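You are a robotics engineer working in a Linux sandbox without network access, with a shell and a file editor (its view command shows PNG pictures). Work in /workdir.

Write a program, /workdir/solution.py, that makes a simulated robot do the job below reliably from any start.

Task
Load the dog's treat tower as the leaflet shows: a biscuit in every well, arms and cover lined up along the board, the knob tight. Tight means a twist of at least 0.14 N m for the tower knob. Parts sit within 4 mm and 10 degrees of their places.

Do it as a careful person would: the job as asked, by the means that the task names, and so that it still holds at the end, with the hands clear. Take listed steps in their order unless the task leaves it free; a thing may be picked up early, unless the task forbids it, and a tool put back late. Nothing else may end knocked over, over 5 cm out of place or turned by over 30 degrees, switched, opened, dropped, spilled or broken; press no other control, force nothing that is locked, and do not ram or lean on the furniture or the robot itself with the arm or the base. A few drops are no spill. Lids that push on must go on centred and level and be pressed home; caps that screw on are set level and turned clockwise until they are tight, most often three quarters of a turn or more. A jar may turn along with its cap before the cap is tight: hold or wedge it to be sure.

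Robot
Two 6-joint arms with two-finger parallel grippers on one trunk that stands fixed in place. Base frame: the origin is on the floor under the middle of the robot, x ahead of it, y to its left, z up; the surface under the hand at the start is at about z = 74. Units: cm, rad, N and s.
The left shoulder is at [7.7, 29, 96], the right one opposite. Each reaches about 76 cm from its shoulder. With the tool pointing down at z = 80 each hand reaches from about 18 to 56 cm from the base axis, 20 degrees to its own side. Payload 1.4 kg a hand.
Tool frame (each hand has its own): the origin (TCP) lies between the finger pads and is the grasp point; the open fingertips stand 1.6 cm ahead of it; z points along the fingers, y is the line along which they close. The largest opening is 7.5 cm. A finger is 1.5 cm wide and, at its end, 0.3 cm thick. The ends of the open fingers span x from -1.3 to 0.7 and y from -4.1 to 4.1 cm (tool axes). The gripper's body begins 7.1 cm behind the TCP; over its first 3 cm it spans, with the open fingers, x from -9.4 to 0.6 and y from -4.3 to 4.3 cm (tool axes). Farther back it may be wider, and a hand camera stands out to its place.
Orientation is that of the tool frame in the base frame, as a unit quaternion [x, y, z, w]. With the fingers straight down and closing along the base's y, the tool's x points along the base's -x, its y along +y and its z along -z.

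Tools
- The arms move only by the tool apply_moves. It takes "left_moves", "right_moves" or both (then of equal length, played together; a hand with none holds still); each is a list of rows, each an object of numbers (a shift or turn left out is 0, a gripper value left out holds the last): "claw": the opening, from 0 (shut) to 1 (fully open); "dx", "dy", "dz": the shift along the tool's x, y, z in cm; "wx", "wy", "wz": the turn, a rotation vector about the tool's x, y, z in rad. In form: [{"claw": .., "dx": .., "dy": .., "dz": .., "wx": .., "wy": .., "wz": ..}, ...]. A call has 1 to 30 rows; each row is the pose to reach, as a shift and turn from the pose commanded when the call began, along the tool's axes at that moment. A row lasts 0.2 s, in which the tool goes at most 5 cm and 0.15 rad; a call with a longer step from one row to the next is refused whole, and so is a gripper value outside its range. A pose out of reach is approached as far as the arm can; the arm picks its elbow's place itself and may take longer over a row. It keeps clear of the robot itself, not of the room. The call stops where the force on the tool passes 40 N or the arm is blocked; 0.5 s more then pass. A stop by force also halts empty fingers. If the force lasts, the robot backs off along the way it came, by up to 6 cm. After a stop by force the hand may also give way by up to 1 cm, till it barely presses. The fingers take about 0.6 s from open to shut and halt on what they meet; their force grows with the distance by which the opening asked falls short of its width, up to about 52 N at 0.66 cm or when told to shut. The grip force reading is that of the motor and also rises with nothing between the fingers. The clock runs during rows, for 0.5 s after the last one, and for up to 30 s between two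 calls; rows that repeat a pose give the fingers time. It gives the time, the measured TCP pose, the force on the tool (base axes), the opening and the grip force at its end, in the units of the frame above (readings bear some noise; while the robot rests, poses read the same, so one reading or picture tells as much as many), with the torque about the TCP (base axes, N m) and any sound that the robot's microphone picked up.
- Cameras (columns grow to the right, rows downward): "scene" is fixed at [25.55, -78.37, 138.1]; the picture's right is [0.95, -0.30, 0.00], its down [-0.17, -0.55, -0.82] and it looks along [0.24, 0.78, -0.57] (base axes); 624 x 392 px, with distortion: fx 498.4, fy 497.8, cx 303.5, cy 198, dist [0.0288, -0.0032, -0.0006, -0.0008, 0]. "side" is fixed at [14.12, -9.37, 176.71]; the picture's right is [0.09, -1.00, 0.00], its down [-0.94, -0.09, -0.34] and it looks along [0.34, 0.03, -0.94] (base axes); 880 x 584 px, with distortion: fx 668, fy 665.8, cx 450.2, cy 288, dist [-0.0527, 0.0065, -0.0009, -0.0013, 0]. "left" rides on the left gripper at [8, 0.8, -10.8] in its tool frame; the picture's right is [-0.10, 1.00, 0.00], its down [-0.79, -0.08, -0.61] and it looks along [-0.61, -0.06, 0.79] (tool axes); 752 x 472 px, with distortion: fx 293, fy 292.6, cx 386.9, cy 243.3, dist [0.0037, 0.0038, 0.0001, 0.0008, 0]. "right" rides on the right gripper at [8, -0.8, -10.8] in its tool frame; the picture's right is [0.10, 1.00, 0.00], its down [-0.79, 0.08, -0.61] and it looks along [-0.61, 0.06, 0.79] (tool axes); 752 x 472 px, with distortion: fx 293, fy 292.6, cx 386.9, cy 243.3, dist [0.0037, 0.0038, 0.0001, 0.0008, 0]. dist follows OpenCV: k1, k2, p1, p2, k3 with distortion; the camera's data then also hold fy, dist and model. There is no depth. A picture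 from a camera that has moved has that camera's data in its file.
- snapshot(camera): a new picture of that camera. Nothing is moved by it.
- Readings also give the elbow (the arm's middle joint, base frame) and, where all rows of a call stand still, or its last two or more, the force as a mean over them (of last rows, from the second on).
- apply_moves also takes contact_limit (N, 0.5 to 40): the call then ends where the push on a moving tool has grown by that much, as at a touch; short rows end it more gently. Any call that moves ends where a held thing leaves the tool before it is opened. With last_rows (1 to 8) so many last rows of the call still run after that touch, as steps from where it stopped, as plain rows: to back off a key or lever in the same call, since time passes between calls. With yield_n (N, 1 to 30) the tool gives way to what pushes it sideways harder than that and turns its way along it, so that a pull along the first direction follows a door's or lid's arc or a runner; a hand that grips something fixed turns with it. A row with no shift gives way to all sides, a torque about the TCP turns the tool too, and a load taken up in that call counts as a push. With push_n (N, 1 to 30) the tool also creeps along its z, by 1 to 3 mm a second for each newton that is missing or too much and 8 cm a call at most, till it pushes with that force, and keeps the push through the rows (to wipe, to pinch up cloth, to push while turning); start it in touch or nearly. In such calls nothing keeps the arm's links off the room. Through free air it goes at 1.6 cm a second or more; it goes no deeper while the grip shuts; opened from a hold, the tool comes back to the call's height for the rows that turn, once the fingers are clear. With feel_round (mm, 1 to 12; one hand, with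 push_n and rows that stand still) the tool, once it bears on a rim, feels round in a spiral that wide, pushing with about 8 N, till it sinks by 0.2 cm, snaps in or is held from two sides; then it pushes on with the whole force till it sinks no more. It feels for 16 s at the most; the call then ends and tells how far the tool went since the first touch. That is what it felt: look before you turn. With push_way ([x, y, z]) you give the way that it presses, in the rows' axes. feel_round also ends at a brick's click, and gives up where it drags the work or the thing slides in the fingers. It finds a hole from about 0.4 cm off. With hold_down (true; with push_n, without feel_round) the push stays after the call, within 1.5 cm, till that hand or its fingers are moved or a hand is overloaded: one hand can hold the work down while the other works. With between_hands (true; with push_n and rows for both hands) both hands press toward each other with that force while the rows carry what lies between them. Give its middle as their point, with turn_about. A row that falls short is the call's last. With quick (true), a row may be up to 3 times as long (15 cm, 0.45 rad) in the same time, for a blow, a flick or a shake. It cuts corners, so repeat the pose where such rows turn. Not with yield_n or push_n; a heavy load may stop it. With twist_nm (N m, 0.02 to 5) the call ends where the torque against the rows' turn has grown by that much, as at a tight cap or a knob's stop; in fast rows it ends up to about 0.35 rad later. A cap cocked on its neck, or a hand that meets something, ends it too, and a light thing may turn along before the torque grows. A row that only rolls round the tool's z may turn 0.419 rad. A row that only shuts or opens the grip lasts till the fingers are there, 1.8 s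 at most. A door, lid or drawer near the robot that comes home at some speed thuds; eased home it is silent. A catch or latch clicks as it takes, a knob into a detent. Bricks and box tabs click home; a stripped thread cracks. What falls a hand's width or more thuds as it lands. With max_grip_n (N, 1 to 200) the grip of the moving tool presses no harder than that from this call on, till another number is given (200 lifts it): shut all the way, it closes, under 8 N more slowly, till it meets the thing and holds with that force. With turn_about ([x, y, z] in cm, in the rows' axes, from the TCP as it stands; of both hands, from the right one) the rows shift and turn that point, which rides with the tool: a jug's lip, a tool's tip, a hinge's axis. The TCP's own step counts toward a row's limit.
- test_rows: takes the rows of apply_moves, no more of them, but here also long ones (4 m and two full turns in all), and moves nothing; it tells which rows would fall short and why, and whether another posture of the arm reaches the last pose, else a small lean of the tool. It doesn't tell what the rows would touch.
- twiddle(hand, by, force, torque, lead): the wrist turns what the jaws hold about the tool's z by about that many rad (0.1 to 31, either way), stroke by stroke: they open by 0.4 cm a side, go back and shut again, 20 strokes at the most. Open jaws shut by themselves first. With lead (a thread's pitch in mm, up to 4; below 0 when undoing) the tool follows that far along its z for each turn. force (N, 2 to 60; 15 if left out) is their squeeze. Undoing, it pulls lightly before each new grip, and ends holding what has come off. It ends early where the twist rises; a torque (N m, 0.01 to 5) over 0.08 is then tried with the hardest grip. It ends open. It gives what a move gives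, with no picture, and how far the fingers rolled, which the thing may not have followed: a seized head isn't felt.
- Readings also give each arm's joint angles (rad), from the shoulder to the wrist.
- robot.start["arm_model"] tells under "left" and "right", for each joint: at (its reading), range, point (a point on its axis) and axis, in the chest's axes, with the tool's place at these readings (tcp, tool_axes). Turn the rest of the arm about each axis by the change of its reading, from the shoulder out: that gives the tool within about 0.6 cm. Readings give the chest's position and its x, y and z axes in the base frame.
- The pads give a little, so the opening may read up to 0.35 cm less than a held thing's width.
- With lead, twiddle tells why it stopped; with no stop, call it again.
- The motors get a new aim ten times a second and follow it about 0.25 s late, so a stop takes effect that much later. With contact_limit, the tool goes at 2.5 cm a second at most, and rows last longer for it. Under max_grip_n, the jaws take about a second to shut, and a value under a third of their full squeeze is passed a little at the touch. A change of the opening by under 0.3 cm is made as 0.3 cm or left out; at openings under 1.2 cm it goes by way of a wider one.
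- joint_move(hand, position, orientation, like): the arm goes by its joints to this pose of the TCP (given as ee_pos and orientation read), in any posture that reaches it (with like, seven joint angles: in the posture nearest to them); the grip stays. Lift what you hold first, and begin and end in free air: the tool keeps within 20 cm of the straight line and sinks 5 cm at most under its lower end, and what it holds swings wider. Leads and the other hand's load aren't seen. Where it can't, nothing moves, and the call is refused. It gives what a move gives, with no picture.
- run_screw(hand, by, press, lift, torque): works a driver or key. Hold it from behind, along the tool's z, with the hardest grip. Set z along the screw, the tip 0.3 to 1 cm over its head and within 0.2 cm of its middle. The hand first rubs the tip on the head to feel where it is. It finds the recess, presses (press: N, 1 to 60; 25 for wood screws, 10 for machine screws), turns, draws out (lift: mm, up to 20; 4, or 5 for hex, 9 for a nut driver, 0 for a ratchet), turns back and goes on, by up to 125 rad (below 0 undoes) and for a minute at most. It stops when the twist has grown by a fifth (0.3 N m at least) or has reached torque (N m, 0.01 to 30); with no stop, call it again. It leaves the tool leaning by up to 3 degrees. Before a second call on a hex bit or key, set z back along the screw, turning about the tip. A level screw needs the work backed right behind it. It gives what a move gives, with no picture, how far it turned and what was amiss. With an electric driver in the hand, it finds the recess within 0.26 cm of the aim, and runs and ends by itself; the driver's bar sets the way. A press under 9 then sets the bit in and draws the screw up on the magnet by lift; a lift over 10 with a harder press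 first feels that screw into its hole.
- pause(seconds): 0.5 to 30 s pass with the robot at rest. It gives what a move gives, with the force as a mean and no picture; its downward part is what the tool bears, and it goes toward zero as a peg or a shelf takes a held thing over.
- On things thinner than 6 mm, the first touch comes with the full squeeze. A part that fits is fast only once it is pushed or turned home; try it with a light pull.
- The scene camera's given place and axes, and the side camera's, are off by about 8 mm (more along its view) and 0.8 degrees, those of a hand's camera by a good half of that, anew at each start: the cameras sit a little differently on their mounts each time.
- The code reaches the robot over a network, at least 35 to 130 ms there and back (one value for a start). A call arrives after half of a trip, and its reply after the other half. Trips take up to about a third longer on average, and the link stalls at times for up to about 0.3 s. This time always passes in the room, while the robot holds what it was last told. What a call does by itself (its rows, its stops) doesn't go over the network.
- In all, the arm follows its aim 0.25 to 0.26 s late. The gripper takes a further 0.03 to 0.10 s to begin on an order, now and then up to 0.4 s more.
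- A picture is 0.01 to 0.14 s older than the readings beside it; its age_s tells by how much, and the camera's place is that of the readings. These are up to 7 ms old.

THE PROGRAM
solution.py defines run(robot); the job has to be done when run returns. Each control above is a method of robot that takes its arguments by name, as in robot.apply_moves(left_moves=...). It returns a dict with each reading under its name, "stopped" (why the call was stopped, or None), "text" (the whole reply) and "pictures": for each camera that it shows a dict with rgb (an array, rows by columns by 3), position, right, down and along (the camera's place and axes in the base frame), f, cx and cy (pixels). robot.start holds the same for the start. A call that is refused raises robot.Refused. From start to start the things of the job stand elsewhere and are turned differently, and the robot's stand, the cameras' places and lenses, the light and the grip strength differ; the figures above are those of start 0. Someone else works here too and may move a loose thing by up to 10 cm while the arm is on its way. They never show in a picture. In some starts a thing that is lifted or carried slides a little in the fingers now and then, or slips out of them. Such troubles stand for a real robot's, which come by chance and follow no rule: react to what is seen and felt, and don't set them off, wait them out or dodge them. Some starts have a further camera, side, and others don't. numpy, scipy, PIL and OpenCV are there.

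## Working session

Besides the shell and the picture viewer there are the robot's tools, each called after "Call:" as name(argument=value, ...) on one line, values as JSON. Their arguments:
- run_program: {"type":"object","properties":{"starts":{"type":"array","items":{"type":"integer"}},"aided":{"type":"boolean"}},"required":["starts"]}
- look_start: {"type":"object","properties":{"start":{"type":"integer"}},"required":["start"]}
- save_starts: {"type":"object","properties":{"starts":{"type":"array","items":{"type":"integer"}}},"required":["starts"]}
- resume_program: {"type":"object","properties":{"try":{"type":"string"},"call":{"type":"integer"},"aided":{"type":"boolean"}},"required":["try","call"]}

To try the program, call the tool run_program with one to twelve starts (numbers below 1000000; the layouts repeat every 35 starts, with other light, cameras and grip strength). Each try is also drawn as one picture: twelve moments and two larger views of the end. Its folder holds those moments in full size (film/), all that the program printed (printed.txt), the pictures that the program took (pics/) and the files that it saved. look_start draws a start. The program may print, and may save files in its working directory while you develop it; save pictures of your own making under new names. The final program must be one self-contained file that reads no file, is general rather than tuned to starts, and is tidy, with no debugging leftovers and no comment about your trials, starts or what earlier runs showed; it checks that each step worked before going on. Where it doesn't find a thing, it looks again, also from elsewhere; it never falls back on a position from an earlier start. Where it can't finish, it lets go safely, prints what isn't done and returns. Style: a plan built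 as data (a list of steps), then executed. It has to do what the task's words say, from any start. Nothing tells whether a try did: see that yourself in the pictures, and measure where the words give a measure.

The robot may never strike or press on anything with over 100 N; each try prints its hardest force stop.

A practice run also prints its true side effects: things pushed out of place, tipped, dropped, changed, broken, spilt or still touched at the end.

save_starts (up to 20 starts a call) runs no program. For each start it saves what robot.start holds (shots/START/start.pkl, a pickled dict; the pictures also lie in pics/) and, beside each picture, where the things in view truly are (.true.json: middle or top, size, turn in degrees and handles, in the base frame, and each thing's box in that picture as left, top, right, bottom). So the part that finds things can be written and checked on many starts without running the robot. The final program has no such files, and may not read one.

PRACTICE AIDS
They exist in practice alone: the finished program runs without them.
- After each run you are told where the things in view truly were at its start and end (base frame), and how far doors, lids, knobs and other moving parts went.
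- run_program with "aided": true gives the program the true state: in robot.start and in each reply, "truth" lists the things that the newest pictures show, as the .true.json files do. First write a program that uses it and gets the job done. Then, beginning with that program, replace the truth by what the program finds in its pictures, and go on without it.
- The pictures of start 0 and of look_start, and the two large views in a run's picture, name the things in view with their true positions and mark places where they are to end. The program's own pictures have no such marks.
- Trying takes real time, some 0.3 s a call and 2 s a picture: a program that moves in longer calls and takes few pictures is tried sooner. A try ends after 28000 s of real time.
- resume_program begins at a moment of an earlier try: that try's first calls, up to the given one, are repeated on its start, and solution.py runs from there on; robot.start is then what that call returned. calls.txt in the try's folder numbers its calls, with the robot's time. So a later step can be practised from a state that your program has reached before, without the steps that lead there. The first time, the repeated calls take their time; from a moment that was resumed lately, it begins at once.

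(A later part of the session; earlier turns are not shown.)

```bash
cd /workdir && cat src/f_scene.py
```

```text
# ---------------------------------------------------------------- the scene
# Places for the left hand (the right one mirrors them): x, y, z, heading and tilt in degrees, opening.
PARK = (32, 36, 100, 0, 10, FULL_GAP)
LOOKOUTS = [(38, 14, 101, -20, 5, 0.0), (46, 10, 99, -25, 18, FULL_GAP), (52, 17, 94, -30, 36, 3.0),
            (49, 34, 99, 0, 18, 0.0), PARK]
LYING = np.array([1, 1, 0, 0, 0, 0.08])
HAND_DOUBT = np.array([0.3, 0.3, 0.3, 0.007, 0.007, 0.007])
ERROR_DOUBT = np.repeat([0.006, 0.05, 0.35], 3)
HAND_MISSES = [(x, y, z) for x in (-1.2, 0, 1.2) for y in (-1.0, 0, 1.0) for z in (-0.7, 0)]
MOUNT_MISSES = sorted(((0.7 * i, 0.7 * j, 0) for i in range(-2, 3) for j in range(-2, 3)), key=length)
PLAIN = 0.27  # the share of its outline that has to fit for a thing to count as seen
SYMMETRY = {"board": 2, "arm": 2, "cover": 2, "biscuit": 24, "knob": 24}


def station(hand, place):
    """The tool's true pose when the readings tell of this place."""
    x, y, z, yaw, tilt, _ = place
    return hand.modelled(hand.chain.solve(tool_pose((x, y * hand.sign, z), np.radians(yaw) * hand.sign, np.radians(tilt))))


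class Thing(Body):
    """A part of the job. Its parent is the tool that holds it or the part it sits on; on the table it has none."""

    def __init__(self, name, kind, colour):
        super().__init__(name, pose(), SHAPES[kind], colour)
        self.kind, self.known, self.laid = kind, False, self.local

    @property
    def held(self):
        return self.parent is not None and self.parent.name == "tool"

    def lay(self, T, parent=None):
        self.parent, self.known = parent, True
        self.local = self.laid = T if parent is None else inverse(parent.pose) @ T

    def lose(self):
        """Notes that it is gone from its place, and has to be looked for."""
        self.local, self.parent, self.known = flat(*self.place[:2], TABLE, yaw_of(self.pose)), None, False

    def face(self, yaw):
        """Renames its axes, so that x points as nearly to a heading as its symmetry allows."""
        off = yaw - yaw_of(self.pose)
        self.local = self.local @ flat(0, 0, 0, off - wrap(off, 2 * np.pi / SYMMETRY[self.kind]))

    def straighten(self):
        """In the fingers, drops what earlier pictures made of its pose, but for a slide along the pads."""
        moved = inverse(self.laid) @ self.local
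        slide = pose(moved[:3, 3] * (1, 0, 1), turn(turn_vector(moved[:3, :3]) * (0, 1, 0)))
        self.local = self.laid if self.kind == "biscuit" else self.laid @ slide

    def leeway(self):
        """How far a picture may correct its pose. The board is held firmest, as the hands go by it."""
        if self.parent is None:
            shift = 0.12 if self.kind == "board" else 0.25
            return np.array([shift, shift, 0, 0, 0, 0.03 * self.shape.long])
        if self.kind == "biscuit":
            return np.array([0.18, 0.2, 0.4, 0, 0, 0] if self.held else [0.3, 0.3, 0.2, 0, 0, 0])
        if self.held:
            return np.array([0.5, 0.2, 0.4, 0.02, 0.09, 0.02])
        return np.array([0, 0, 0.1 * (self.kind == "knob"), 0, 0, 0.08])

    def guesses(self):
        """Where else it may be, after a slide in the fingers or a turn on the post."""
        if not self.shape.long:
            return [self.local @ pose(UP * z) for z in (-0.5, -1.0) if self.held]
        if self.held:
            return [self.local @ pose((x, 0, z), turn([0, pitch, 0])) for x in (-1, 0, 1) for z in (0, -0.6)
                    for pitch in (-0.3, -0.15, 0, 0.15, 0.3)]
        return [self.local @ flat(0, 0, 0, yaw) for yaw in TURNS[:18]]


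class Shot(View):
    """A hand's picture that keeps its own copy of the hand, so that the hand may move on."""

    def __init__(self, hand, picture):
        self.hand, self.picture, self.links, self.gap = hand, picture, hand.links, hand.gap
        self.tool = Body("tool", hand.tool.pose)
        super().__init__(picture, Body("camera", hand.camera.local, parent=self.tool), gripper(self.tool, hand.gap))

    def reset(self):
        self.tool.local, self.camera.local = self.hand.modelled(self.links), self.hand.camera.local


def fit_mount(hand, shots):
    """Finds from the fingers' outlines where the camera sits on the hand; returns the share of them that fitted."""
    camera = Body("camera", pose())
    tool = Body("tool", pose(), parent=camera)
    views = [View(shot.picture, camera, gripper(tool, shot.gap)) for shot in shots]
    shown, most = {view: view.blockers[:2] for view in views}, 0.0
    for miss in MOUNT_MISSES:
        tool.local = shifted(inverse(hand.mount), miss)
        fit(shown, {tool: np.repeat([0.5, 0.006], 3)}, reach=18)
        if (share := merit(sum(shown.values(), []))) > most + 0.02:
            hand.camera.local, most = inverse(tool.local), share
    return most


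def fit_errors(hands, board, seen):
    """Finds the arms' errors from tool poses seen relative to the board; returns the board's pose."""
    doubt = np.tile(ERROR_DOUBT, 2)

    def misses(x):
        for hand, errors in zip(hands, x[3:].reshape(2, -1)):
            hand.adjust(errors)
        rows = [twist(shot.hand.modelled(shot.links), flat(x[0], x[1], TABLE, x[2]) @ T) for shot, T in seen.items()]
        return np.r_[(np.array(rows) / np.repeat([0.2, 0.006], 3)).ravel(), x[3:] / doubt]

    start = np.r_[board.place[:2], yaw_of(board.pose), hands[0].errors, hands[1].errors]
    most = np.r_[np.full(3, np.inf), 4 * doubt]
    x = least_squares(misses, start, bounds=(-most, most), loss="soft_l1", x_scale=np.r_[1, 1, 0.02, doubt]).x
    misses(x)
    return flat(x[0], x[1], TABLE, x[2])


class Scene:
    """The hands and the things of the job, as the hand cameras have seen them."""

    def __init__(self, robot):
        self.robot = robot
        self.hands = [Hand(robot, "left"), Hand(robot, "right")]
        self.board = Thing("board", "board", "wood")
        self.post = Body("post", pose(), SHAPES["post"], "steel", self.board)
        self.parts = {name: Thing(name, kind, colour) for name, kind, colour in (
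            ("blue arm", "arm", "blue"), ("yellow arm", "arm", "yellow"), ("green arm", "arm", "green"),
            ("cover", "cover", "white"), ("knob", "knob", "red"))}
        self.biscuits = [Thing("biscuit", "biscuit", "biscuit") for _ in range(6)]
        self.things = [self.board, *self.parts.values(), *self.biscuits]

    def bodies(self, *without):
        """What is known to be on the table or in a hand, but for some things and all that sits on them."""
        known = [thing for thing in self.things if thing.known and not set(without) & set(thing.chain())]
        return known + [self.post] * (self.board in known)

    def stack(self):
        """The arms and the cover that are on the post."""
        return [part for part in self.parts.values() if part.parent is self.board and part.shape.long]

    def tower(self):
        return [self.board, self.post, *self.stack()]

    def top(self):
        """The height of the stack's top above the table."""
        return BOARD_H + sum(part.shape.height for part in self.stack())

    def in_well(self, arm, end):
        return next((b for b in self.biscuits if b.parent is arm and b.local[0, 3] * end > 0), None)

    def board_in(self, shot):
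        """The tool's pose relative to the board, if the shot shows the board well."""
        board = Thing("board", "board", "wood")
        shown = {shot: [board, Body("post", pose(), SHAPES["post"], "steel", board)]}
        shot.reset()
        spots = [T for T, _ in sightings(shot, board, [], 2)]
        for T in [self.board.pose] * self.board.known + [T @ flat(0, 0, 0, yaw) for yaw in TURNS[:18:3] for T in spots]:
            shot.reset()
            board.lay(T)
            for _ in range(4):
                fit(shown, {board: LYING * 2, shot.tool: HAND_DOUBT * 6}, reach=18)
            if board.support > 0.5 and board.seen > 40:
                if not self.board.known:
                    self.board.lay(board.pose)
                board.face(yaw_of(self.board.pose))
                return inverse(board.pose) @ shot.tool.pose
        return None

    def calibrate(self, shots):
        """Finds the cameras' mounts, the arms' errors and all things; says whether the shots agree."""
        for thing in self.things:
            thing.known = False
        if any(fit_mount(hand, [shot for shot in shots if shot.hand is hand]) < 0.45 for hand in self.hands):
            return False
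        for _ in range(2):
            seen = {shot: T for shot in shots if (T := self.board_in(shot)) is not None}
            if len({shot.hand for shot in seen}) < 2:
                return False
            self.board.lay(fit_errors(self.hands, self.board, seen))
        for shot in shots:
            shot.reset()
        for doubt in (HAND_DOUBT, HAND_DOUBT * 3):
            self.refine(shots, self.things, doubt, reach=14)
            self.locate([thing for thing in self.things if not thing.known], shots)
        edges = self.refine(shots, self.things, HAND_DOUBT * 3, reach=14)
        if any(e.misses(2.0)[2].sum() < 0.45 * e.weight.sum() for e in edges if e.body is self.board and e.weight.sum() > 30):
            return False
        back = inverse(self.board.pose)
        change = fit_errors(self.hands, self.board, {shot: back @ shot.tool.pose for shot in shots}) @ back
        for thing in self.things:
            thing.local = change @ thing.local
        return True

    def seats(self, thing):
        """The poses on the tower, each with its parent, into which a thing may have fallen from where it was lost."""
        if thing.kind == "biscuit":
            seats = [(arm.pose @ flat(end * WELL_AT, 0, ARM_H - WELL_DEPTH), arm) for arm in self.stack()[-1:]
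                     for end in (1, -1) if not self.in_well(arm, end)]
        elif thing.kind == "knob":
            seats = [(self.board.pose @ flat(0, 0, STUD_TOP - 0.3), self.board)]
        else:
            seats = [(flat(*self.board.place[:2], TABLE + self.top(), yaw_of(thing.pose) + aside), self.board)
                     for aside in (0, -0.2, 0.2)]
        return [(T, parent) for T, parent in seats if self.board.known and length(twist(T, thing.pose)[:2]) < 3]

    def spots(self, thing, views, count):
        """The likeliest poses of a loose thing: on the table or, if it was lost above them, on the board or the stack."""
        others = self.bodies()
        found = [s for view in views for s in sightings(view, thing, others, count)]
        if clearance(thing.place, [self.board]) < 0:
            for floor in [self.board, *self.stack()[-1:]]:
                height = floor.place[2] + floor.shape.height
                beside = [body for body in others if body.place[2] + body.shape.height > height + 0.1]
                found += [(T, score) for view in views for T, score in sightings(view, thing, beside, count, height)
                          if clearance(T[:3, 3] - 0.3 * UP, [floor]) < 0]
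        spots = []
        for T, _ in sorted(found, key=lambda s: -s[1]):
            if all(length(twist(T, other) * (1, 1, 1, 8, 8, 8)) > 1.2 for other in spots):
                spots.append(T)
        return spots[:count + 8]

    def bears_out(self, thing, T, parent, views):
        """Whether the views show a thing at or near a pose; if so, it is known to be there."""
        was = thing.local
        thing.lay(T, parent)
        thing.face(yaw_of(was))
        shown = [body for body in self.bodies() if thing in body.chain()]
        fit({view: shown for view in views}, {thing: thing.leeway() if parent else LYING}, self.bodies(), reach=14)
        if thing.support < 0.45 or thing.seen < 4 or not parent and clearance(thing.place + UP, self.bodies(thing)) < 0.8:
            thing.local, thing.parent, thing.known = was, None, False
        return thing.known

    def locate(self, things, views, within=np.inf):
        """Searches the views for things that are missing, within a distance of where each was."""
        for thing in things:
            thing.known = False
        for thing in things:
            any(self.bears_out(thing, T, parent, views) for T, parent in self.seats(thing))
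        for colour in dict.fromkeys(thing.colour for thing in things if not thing.known):
            wanted = [thing for thing in things if thing.colour == colour and not thing.known]
            for T in self.spots(wanted[0], views, len(wanted) + 2):
                if wanted and length(twist(T, wanted[0].pose)[:2]) < within and self.bears_out(wanted[0], T, None, views):
                    wanted.pop(0)

    def refine(self, views, aimed_at=(), doubt=HAND_DOUBT, reach=17):
        """Fits the hands and the known things. Only what the views are aimed at, and bear out, keeps its new pose."""
        before = {thing: thing.local for thing in self.things if thing.known}
        doubts = {view.camera.parent: doubt for view in views} | {thing: thing.leeway() for thing in before}
        edges = fit({view: self.bodies() for view in views}, doubts, reach=reach)
        if merit(self.tower()) > self.board.support:
            self.board.support, self.board.seen = merit(self.tower()), sum(body.seen for body in self.tower())
        for thing, local in before.items():
            if thing.support < PLAIN or thing.seen < 4 or not set(aimed_at) & set(thing.chain()):
                thing.local = local
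        return edges

    def reconsider(self, view, wanted, node, doubt, guesses, bodies):
        """Where some bodies fit badly, tries other poses for a hand or a thing, and keeps one that is clearly better."""
        if merit(bodies) < 0.42 or any(body.support < 0.42 for body in bodies if body in wanted):
            best, most = node.local, merit(bodies) + 0.08
            for node.local in guesses:
                fit({view: bodies}, {node: doubt}, self.bodies())
                if merit(bodies) > most and sum(body.seen for body in bodies) > 8:
                    best, most = node.local, merit(bodies)
            node.local = best
            self.refine([view], wanted)

    def look(self, hand, *wanted):
        """Corrects a hand and the wanted things from a picture, and searches it for what has been moved."""
        view, start, held = View(hand.picture(), hand.camera, gripper(hand.tool, hand.gap)), hand.tool.local, hand.held
        if held:
            held.straighten()
        self.refine([view], wanted)
        if held in wanted:
            self.reconsider(view, wanted, held, held.leeway(), held.guesses(), [held])
        if wanted:
            guesses = [shifted(start, miss) for miss in HAND_MISSES]
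            self.reconsider(view, wanted, hand.tool, HAND_DOUBT, guesses, self.bodies(hand.tool))
        odd = [thing for thing in self.things[1:] if thing.parent is None and (
            thing in wanted and not (thing.known and thing.support > 0.5)
            or thing.known and thing.seen > 12 and thing.support < 0.2)]
        if odd:
            for thing in odd:
                fitted, local, support = hand.tool.local, thing.local, thing.support * thing.known
                hand.tool.local = start if thing in wanted else fitted
                self.locate([thing], [view], within=13.0)
                if support > max(PLAIN, thing.support * thing.known - 0.05):
                    hand.tool.local = fitted
                    thing.lay(local)
            self.refine([view], wanted)
        for part in self.stack():
            if part in wanted and self.board.known and part.seen > 8:
                self.reconsider(view, wanted, part, part.leeway(), part.guesses(), [part])
        hand.fix = twist(hand.modelled(), hand.tool.pose)
        for thing in wanted:
            felt = thing is held and thing.kind == "biscuit" and hand.squeeze > 0.6
            if not thing.known or thing.support < PLAIN and not felt:
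                thing.known = thing.parent is not None and not thing.held
                raise Trouble(f"the {thing.name} isn't where it was")
```

```bash
cd /workdir && cat src/g_plan.py; cat build.sh; cat dev/wrap.py
```

```text
# ---------------------------------------------------------------- planning
TILTS = np.radians([15, 20, 25, 30, 35, 40, 45, 48, 51, 54, 55.5])
TOWER_TILTS = np.radians(np.arange(25, 66, 5))
TIP = np.array([0.7, 0.0, 1.6])
HIGH = 92.5
STAND_EDGE = (14.5, 84.0)
TRAIL = 12.0  # the way over which a drawn part swings into line
# Where shut fingertips hook a part: an arm in its well, the cover beside its waist.
HOOKS = {"arm": [(-WELL_AT, 0, ARM_H - 0.9)], "cover": [(-3.4, 3.5, 0.5), (-3.4, -3.5, 0.5)]}
SKEW, CAGE = np.radians(30), 2 * END_R + 0.3
# For each kind of thing: the fingertips' height above its foot, and the tilt (degrees) that suits it.
HOLDS = {"arm": (0.3, 25), "cover": (0.3, 25), "biscuit": (0.35, 42), "knob": (0.7, 45)}
WIDTHS = {"arm": WAIST, "cover": WAIST, "biscuit": 3.0, "knob": 3.9}


def clearance(points, bodies):
    """How far points stay from the bodies, which are taken to reach down to the table."""
    least, points = 5.0, np.atleast_2d(points)
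    for body in bodies:
        local = carry(inverse(body.pose), points)
        for solid in body.shape.solids:
            near = local[np.linalg.norm((local - solid.middle)[:, :2], axis=1) < solid.radius + 2.5]
            if len(near):
                least = min(least, (near @ solid.uppers[:, :3].T + solid.uppers[:, 3]).max(1).min())
    return least


def pinch(point, tilt, yaw=0.0):
    """The tool's pose with the lowest corner of its fingertips at a point."""
    T = tool_pose(point, yaw, tilt)
    return shifted(T, -T[:3, :3] @ TIP)


def shortfall(margin, least, ample):
    return np.inf if margin < least else 4 * max(0.0, 1 - margin / ample) ** 2


def strain(hand, T, lift=0.0):
    """The cost of reaching a pose, and the one above it. Poses like one that has brought trouble cost more."""
    room = hand.reach(T)
    if room <= 0:
        return np.inf
    doubt = sum(np.exp(-length(twist(P, T) / (3, 3, 30, 0.3, 0.3, 0.3)) ** 2) for P in hand.mishaps)
    return shortfall(min(room, hand.reach(shifted(T, UP * lift))) if lift else room, 0.0, 0.3) + doubt


def body_gap(hand, T, gap):
    """How far the gripper stays outside the zones that the robot keeps free around its stand and its shoulder."""
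    points = carry(hand.chain.forward(hand.angles(T)), gripper_points(gap, hand.sign)[1])
    stand = np.linalg.norm((points[:, ::2] - STAND_EDGE).clip(0), axis=1).min() - 2.4
    return min(stand, np.linalg.norm((points - hand.base)[:, :2], axis=1).min() - 8.5)


def crowding(hand, T, gap, bodies, touched=()):
    """The cost of the gripper's nearness to things; its fingers may come close to those that are touched."""
    fingers, rest = (carry(T, points) for points in gripper_points(gap, hand.sign))
    near = clearance(fingers, [body for body in bodies if body not in touched])
    far = min(clearance(rest, bodies), rest[:, 2].min() - TABLE + 0.35)
    return shortfall(near, 0.15, 0.8) + shortfall(far, 0.4, 2.0) + shortfall(body_gap(hand, T, gap), 0.0, 1.5)


def leaning(tilt, liked):
    return ((np.degrees(tilt) - liked) / 20) ** 2


def easiest(options, further):
    """The cheapest of (cost, option) pairs; the further cost is worked out only where it may matter."""
    least, best = np.inf, None
    for cost, option in sorted(options, key=lambda pair: pair[0]):
        if cost < least and (total := cost + further(option)) < least:
            least, best = total, option
    return least, best


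def grips(thing):
    """Ways to hold a thing, each a cost and the tool's pose in the thing's frame."""
    height, liked = HOLDS[thing.kind]
    return [(leaning(tilt, liked), pinch((-0.3, 0, height), tilt)) for tilt in TILTS]


def openings(thing):
    return [round(WIDTHS[thing.kind] + more, 1) for more in (2.0, 1.2)]


def best_pick(scene, hand, thing, grip, at):
    """The cost of taking a thing that lies at a pose, and the turn and the opening to take it with."""
    turns = np.arange(SYMMETRY[thing.kind]) * 2 * np.pi / SYMMETRY[thing.kind]
    costs = [(strain(hand, at @ flat(0, 0, 0, a) @ grip, 4.0), a) for a in turns]
    options = [(cost + 0.5 * i, (a, gap)) for cost, a in costs for i, gap in enumerate(openings(thing))]
    return easiest(options, lambda o: crowding(hand, at @ flat(0, 0, 0, o[0]) @ grip, o[1], scene.bodies(thing)))


class Goal:
    """Where a thing may be let go: poses in a body's frame (or the base's), each with its cost."""

    def __init__(self, body, lift, options):
        self.body, self.lift, self.options = body, lift, options

    def pose(self, local, lift=0.0):
        return shifted(self.body.pose @ local if self.body else local, UP * lift)

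    def best(self, scene, hand, thing, grip):
        """The cost of bringing a thing here with a grip, and the pose to give it."""
        options = [(cost + strain(hand, self.pose(T) @ grip, self.lift), T) for cost, T in self.options]
        gap, touched = openings(thing)[1], [self.body] + [p for p in scene.things if p.parent is not None]
        return easiest(options, lambda T: crowding(hand, self.pose(T) @ grip, gap, scene.bodies(thing), touched))


def best_carry(scene, thing, goal, at=None):
    """The cost of the best way to take a thing (and bring it to a goal), and its hand, grip, turn and opening."""
    picks = []
    for hand in scene.hands:
        for cost, grip in grips(thing):
            more, how = best_pick(scene, hand, thing, grip, thing.pose if at is None else at)
            if how:
                picks.append((cost + more, (hand, grip, *how)))
    return easiest(picks, lambda way: goal.best(scene, way[0], thing, way[1])[0] if goal else 0.0)


def room_at(scene, thing, T):
    """How far a thing that lay at a pose would be from the others."""
    rim = np.vstack([solid.points[::4] for solid in thing.shape.solids]) * (1, 1, 0)
    return clearance(carry(T, rim), scene.bodies(thing))


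def free_spots(scene, thing, goal=None):
    """Bare places on the table, each with the cost of taking the thing from there on to a goal."""
    spots = [flat(x, y, TABLE, yaw) for x in range(30, 56, 5) for y in range(-30, 31, 5)
             for yaw in (TURNS[:18:3] if thing.shape.long else [0])]
    spots = [T for T in spots if T[0, 3] > 34 * thing.shape.long and room_at(scene, thing, T) > 2.0]
    costs = [best_carry(scene, thing, goal, T)[0] if goal else 0.0 for T in spots]
    turns = TURNS[::18] if thing.shape.long else TURNS[::2]
    return Goal(None, 3.0, [(cost, T @ flat(0, 0, 0, yaw)) for cost, T in zip(costs, spots) if cost < np.inf
                            for yaw in turns])


class Pull:
    """Shut fingertips at a point of a long part, which draw its end at -x so far toward a heading."""

    def __init__(self, hand, lying, hook, first, way, distance):
        self.hand, self.lying, self.hook, self.first, self.way, self.distance = hand, lying, hook, first, way, distance
        self.shift = heading(way) * distance

    def outcome(self, share=1.0):
        """Where the part comes to lie, as it swings into line behind the fingers."""
        across = np.tan(wrap(yaw_of(self.lying) - self.way - np.pi) / 2) * np.exp(-share * self.distance / TRAIL)
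        x, y, _ = carry(self.lying, self.hook) + share * self.shift
        return flat(x, y, TABLE, self.way + np.pi + 2 * np.arctan(across)) @ pose(-np.r_[self.hook[:2], 0])


def best_pull(scene, part):
    """The best way, if there is any, to draw a part to where it can be taken."""
    options, others = [], scene.bodies(part)
    for hand, end, hook in product(scene.hands, (0, np.pi), HOOKS[part.kind]):
        lying = part.pose @ flat(0, 0, 0, end)
        tips = carry(lying, hook)
        poses = [(leaning(tilt, 35), pinch(tips, tilt, hand.outward(tips))) for tilt in TILTS]
        cost, first = easiest(poses, lambda T: strain(hand, T, 3.0) + crowding(hand, T, 0.0, others))
        ways = hand.outward(tips) + np.pi + np.linspace(-0.8, 0.8, 5)
        if hook[1]:
            ways = [way for way in ways if 0.7 < wrap(way - yaw_of(lying) - np.pi) * np.sign(hook[1]) < 1.9]
        options += [(cost + 0.2 * distance, Pull(hand, lying, hook, first, way, distance))
                    for way in ways for distance in (5, 8, 11, 14)]

    def further(pull):
        if min(room_at(scene, part, pull.outcome(share)) for share in np.linspace(0.3, 1, 5)) < 0.8:
            return np.inf
        last = shifted(pull.first, pull.shift)
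        return (strain(pull.hand, last, 3.0) + crowding(pull.hand, last, 0.0, others)
                + best_carry(scene, part, None, pull.outcome())[0])

    return easiest(options, further)[1]


def askew(part):
    return wrap(yaw_of(part.local), np.pi)


class Sweep:
    """The fingers' way along with a part's near end, around the post: behind that end to push it, or else around it."""

    def __init__(self, scene, hand, height, start, end, tilt, pushing):
        self.scene, self.hand, self.height, self.start, self.end, self.tilt = scene, hand, height, start, end, tilt
        self.way = np.sign(end - start) * pushing
        self.gap = 0.0 if pushing else FULL_GAP

    def pose(self, yaw, back=0.0):
        T = self.scene.board.pose @ flat(0, 0, self.height, yaw)
        centre = carry(T, (-WELL_AT, 0, 0))
        skew = wrap(self.hand.outward(centre) - yaw_of(T))
        around, toward = yaw_of(T) + (np.array([0, skew]) if skew * self.way < 0 else np.clip([skew, skew], -SKEW, SKEW))
        tips = carry(flat(*centre, around), (-back, self.way * (END_R + 0.45), 0))
        return pinch(tips - 0.35 * heading(toward), self.tilt, toward)

    def entry(self):
        """Where the fingers come down, clear of the part."""
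        return self.pose(self.start - 0.2 * self.way, 0.0 if self.way else END_R)

    def path(self, step=0.02):
        """In small steps, as a part that is swivelled fast drags the one below along."""
        return [self.pose(yaw) for yaw in np.linspace(self.start, self.end, int(abs(self.end - self.start) / step) + 2)]


def best_sweep(scene, height, yaw, pushed=None):
    """The best way, if there is any, to bring what lies at a turn in line."""
    sweeps = [Sweep(scene, hand, height, start, end, tilt, pushed is not None)
              for hand in scene.hands for end in (0, np.pi) for tilt in TOWER_TILTS
              for start in (end + wrap(yaw - end), end + wrap(yaw + np.pi - end)) if abs(start - end) < 2.2]
    options = [(leaning(s.tilt, 42) + 0.5 * abs(s.start - s.end)
                + max(strain(s.hand, T, 3.0) for T in (s.entry(), s.pose(s.start), s.pose(s.end))), s) for s in sweeps]
    touched = [thing for thing in scene.things if thing.parent is not None] + [scene.board]

    def further(s):
        landing = crowding(s.hand, s.entry(), s.gap, scene.bodies(), [scene.board, pushed] if pushed else touched)
        return max(landing, *(crowding(s.hand, T, s.gap, scene.bodies(), touched) for T in s.path(0.09)[::-4]))

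    return easiest(options, further)[1]


def best_gather(scene, layers):
    """The best way to bring several parts in line at once, if their ends fit between the fingers."""
    turns = np.array([askew(part) for part in layers])
    if np.ptp(turns) > 0.35 or np.abs(turns).max() > 0.45:
        return None
    return best_sweep(scene, layers[0].local[2, 3] + layers[0].shape.height / 2, (turns.min() + turns.max()) / 2)


class Stroke:
    """The fingers' way around the knob on the post, clockwise through an arc that faces the hand's shoulder."""

    def __init__(self, scene, hand, tilt, arc):
        self.knob, self.hand, self.tilt, self.arc = scene.parts["knob"], hand, tilt, arc

    def pose(self, turned):
        yaw = self.hand.outward(self.knob.place) + self.arc / 2 - turned
        return flat(*self.knob.place, yaw) @ pinch((-0.3, 0, HOLDS["knob"][0]), self.tilt)

    def path(self, start, end):
        return [self.pose(turned) for turned in np.linspace(start, end, int(abs(end - start) / 0.07) + 3)[1:]]


def best_stroke(scene):
    """The cost of the best way to turn the knob, and that way."""
    strokes = [Stroke(scene, hand, tilt, arc) for hand in scene.hands for tilt in TOWER_TILTS
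               for arc in np.radians([90, 75, 60, 45, 30])]
    options = [(leaning(s.tilt, 42) + 5 / s.arc + max(strain(s.hand, s.pose(t), 3.0) for t in (0, s.arc)), s) for s in strokes]
    gap, touched = openings(scene.parts["knob"])[0], [scene.board, scene.post, *scene.parts.values()]
    return easiest(options, lambda s: max(crowding(s.hand, T, gap, scene.bodies(), touched) for T in s.path(0, s.arc)[::-4]))
#!/bin/bash
# build.sh [extra dev files]: joins the sources into solution.py
cd /workdir; python3 - "$@" <<'PY'
import glob,sys
parts=[open(f).read().strip('\n') for f in sorted(glob.glob('src/[a-z]_*.py'))+sys.argv[1:]]
open('solution.py','w').write('\n\n\n'.join(parts)+'\n')
PY
python3 -m py_compile solution.py && wc -l solution.py


# ================= development logging
import pickle as _pk, time as _tm, os as _os
np.set_printoptions(precision=2, suppress=True, linewidth=170)
_F = open('log.txt', 'w'); _ST = dict(n=0, calls=0, t=0, truth=None, pic=None); _os.makedirs('looks', exist_ok=True)
def say(*a): print('%4d %5.0f' % (_ST['calls'], _ST['t']), *a, file=_F, flush=True)
class _Robot:
    def __init__(s, r): s.r, s.start, s.Refused = r, r.start, r.Refused
    def __getattr__(s, name):
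        def call(**k):
            _ST['calls'] += 1
            o = getattr(s.r, name)(**k); _ST['t'] = o.get('time', _ST['t']); _ST['last'] = _ST.get('last', {}) | o
            if name == 'snapshot': _ST['truth'] = o.get('truth'); _ST['pic'] = o['pictures'][k['camera']]
            if _ST.get('verbose') and name != 'snapshot':
                h = 'left' if 'left_moves' in k else 'right'; say('   ', name[:5], len(k.get(h + '_moves', [])), 'gap', o[h + '_finger_gap'], 'grip', o[h + '_grip_force'], 'z', o[h + '_ee_pos'][2], 'F', o[h + '_wrist_force'])
            if o.get('stopped'): say('STOP', o['stopped'])
            if 'out of reach' in o.get('text', ''): i = o['text'].index('out of reach'); say('SHORT', name, len(k.get('left_moves') or k.get('right_moves') or []), o['text'][max(0, i - 200):i + 200].replace('\n', ' '))
            for key in o:
                if 'sound' in key or 'heard' in key: say('SOUND', key, o[key])
            return o
        return call
_KEY = {'board': 'treat', 'blue arm': 'blue', 'yellow arm': 'yellow', 'green arm': 'green', 'cover': 'white', 'knob': 'tower', 'biscuit': 'dog'}
def _true(t):
    c = [x for x in _ST['truth'] or [] if x['name'].startswith(_KEY[t.name])]
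    return min(c, key=lambda x: length(np.array(x['centre']) - carry(t.pose, (0, 0, t.shape.height / 2)))) if c else None
def _tp(x): return flat(*x['centre'][:2], x['foot_top_z'][0], np.radians(x['yaw']))
def _state(S):
    return dict(laid=[t.laid for t in S.things], things=[(t.known, t.local, None if t.parent is None else S.things.index(t.parent) if t.parent in S.things else [h.tool for h in S.hands].index(t.parent) - 2) for t in S.things],
                hands=[{k: getattr(h, k) for k in ('errors', 'offset', 'shift', 'fix', 'links', 'motors', 'gap', 'home', 'aim', 'lead', 'adrift')} | dict(mount=h.camera.local) for h in S.hands])
_look = Scene.look
def look(S, hand, *wanted):
    st = _state(S); before = hand.tool.pose; t0 = _tm.process_time(); held = hand.held; was = held and held.local
    try: _look(S, hand, *wanted)
    finally:
        _ST['n'] += 1; p = dict(_ST['pic']); p['rgb'] = cv2.imencode('.jpg', p['rgb'], [1, 97])[1]
        _pk.dump((st, hand.side, [S.things.index(w) for w in wanted], p, _ST['truth']), open('looks/%03d.pkl' % _ST['n'], 'wb'))
        out = []; b = _true(S.board)
        for w in dict.fromkeys(wanted):
            x = _true(w); s = '%s %.2f/%d' % (w.name[:5], w.support, w.seen)
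            if x and b and w.parent is not None:
                B = _tp(b); B = B @ flat(0, 0, 0, np.pi * (abs(wrap(yaw_of(B) - yaw_of(S.board.pose))) > 1.5))
                e = inverse(S.board.pose) @ w.pose; c = carry(inverse(B), x['centre']); ec = carry(e, (0, 0, w.shape.height / 2))
                if w.shape.long and not w.held: s += ' yaw %.1f/%.0f' % (np.degrees(wrap(yaw_of(e), np.pi)), np.degrees(wrap(np.radians(x['yaw']) - yaw_of(B), np.pi)))
                else: s += ' est%s true%s yaw %.1f/%.0f tilt %.1f/%s' % (ec, c, np.degrees(wrap(yaw_of(e), np.pi)), np.degrees(wrap(np.radians(x['yaw']) - yaw_of(B), np.pi)), np.degrees(np.arccos(min(1, e[2, 2]))), x['tilt'])
            out.append(s)
        if held and held.held and length(twist(was, held.local) * [1, 1, 1, 5, 5, 5]) > 0.4: out.append('SLID %s' % ((inverse(was) @ held.local)[:3, 3].round(2),) + ' %.1f' % np.degrees(length(twist(was, held.local)[3:])))
        say(' look', _ST['n'], hand.side[0], 'd%s' % (twist(before, hand.tool.pose) * [1, 1, 1, 57, 57, 57]).round(1), *out, '%.1fs' % (_tm.process_time() - t0))
Scene.look = look
_calibrate = Scene.calibrate
def calibrate(S, shots):
    _pk.dump([(s.hand.side, s.links, s.gap, dict(s.picture, rgb=cv2.imencode('.jpg', s.picture['rgb'], [1, 97])[1])) for s in shots], open('survey_%04d.pkl' % _ST['calls'], 'wb'))
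    return _calibrate(S, shots)
Scene.calibrate = calibrate
_locate = Scene.locate
def locate(S, things, views, **k):
    many = len(views) > 1 and len(things) < 11; st = _state(S)
    if many: _pk.dump((st, [(s.hand.side, s.links, s.gap, dict(s.picture, rgb=cv2.imencode('.jpg', s.picture['rgb'], [1, 97])[1])) for s in views]), open('tour_%04d.pkl' % _ST['calls'], 'wb'))
    _locate(S, things, views, **k)
    for t, (known, local, _) in zip(S.things, st['things']):
        if t in things and len(things) < 11 and (many or not t.known or length(t.place - local[:3, 3]) > 1): say(' locate', t.name, len(views), 'from', local[:3, 3], 'to', t.known and t.place, t.parent and t.parent.name, '%.2f' % t.support)
Scene.locate = locate
def _restore(S, st):
    for h, d in zip(S.hands, st['hands']):
        for k, v in d.items(): setattr(h, k, v)
        h.camera.local = d['mount']; h.tool.local = twisted(h.modelled(), h.fix); h.held = None
    for t, (known, local, parent) in zip(S.things, st['things']):
        t.known, t.local = known, local
        t.parent = None if parent is None else S.things[parent] if parent >= 0 else S.hands[parent + 2].tool
        if parent is not None and parent < 0: S.hands[parent + 2].held = t
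    for t, l in zip(S.things, st.get('laid') or [t.local for t in S.things]): t.laid = l
_attempt = attempt
def attempt(scene, title, step, *d):
    say('STEP', step.__name__, *d); _ST['S'] = scene
    r = _attempt(scene, title, step, *d)
    if step is survey: say(' offsets', *[np.r_[np.degrees(h.offset), h.errors[6:]].round(1) for h in scene.hands], 'known', sum(t.known for t in scene.things))
    _pk.dump((_state(scene), _ST['calls']), open('state_%04d.pkl' % _ST['calls'], 'wb'))
    return r
_take = take
def take(scene, thing, hand, grip, *a):
    say(' take', thing.name, hand.side, 'tilt %.0f' % np.degrees(np.arccos(-grip[2, 2])), thing.place)
    try: _take(scene, thing, hand, grip, *a)
    finally: say('  gap', hand.gap, _ST['last'].get(hand.side + '_grip_force'))
_slide = slide_down
def slide_down(scene, hand, goal, local):
    c = _ST['calls']; _slide(scene, hand, goal, local); say(' slid in', _ST['calls'] - c, 'calls', twist(hand.held.pose, goal.pose(local)) * [1, 1, 1, 57, 57, 57], _ST['last'][hand.side + '_wrist_force'])
_sits = sits
def sits(scene, hand, goal, local, depth, **k):
    r = _sits(scene, hand, goal, local, depth, **k); say('  SITS' if r else '  SITS NOT', hand.held.name, depth, (inverse(goal.pose(local)) @ hand.held.pose)[:3, 3], _ST['last'][hand.side + '_wrist_force']); return r
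_come = come_down
def come_down(scene, w, layers):
    if w: say(' sweep', 'push' if w.way else 'gather %d' % len(layers), w.hand.side, np.degrees([w.start, w.end, w.tilt]).round())
    return _come(scene, w, layers)
_drag = drag
def drag(scene, part): say(' drag', part.name); _drag(scene, part)
_setd = set_down
def set_down(*a): say(' set_down'); _setd(*a)
_turn = turn_knob
def turn_knob(scene, stroke):
    M = []; h = stroke.hand
    def follow(*a, **k): Hand.follow(h, *a, **k); M.append(h.torque[2])
    h.follow = follow
    try: return _turn(scene, stroke)
    finally:
        del h.follow
        if M: say(' stroke', h.side[0], np.degrees([stroke.tilt, stroke.arc]).round(), 'left %.2f' % (stroke.knob.local[2, 3] - scene.top()), 'M %.2f %.2f' % (min(M), np.median(M)), M[-10:] if max(M) > 0.2 else max(M))
_init = Trouble.__init__
def _tinit(s, *a): say('TROUBLE', *a); _init(s, *a)
Trouble.__init__ = _tinit
_run = run
def run(robot):
    _ST['quiet'] = 1
    _pk.dump({k: v if k != 'pictures' else {c: dict(p, rgb=p['rgb'][::8, ::8].copy()) for c, p in v.items()} for k, v in robot.start.items() if k not in ('truth', 'text')}, open('start.pkl', 'wb'))
    _run(_Robot(robot)); say('END cpu %.0f' % _tm.process_time())
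```

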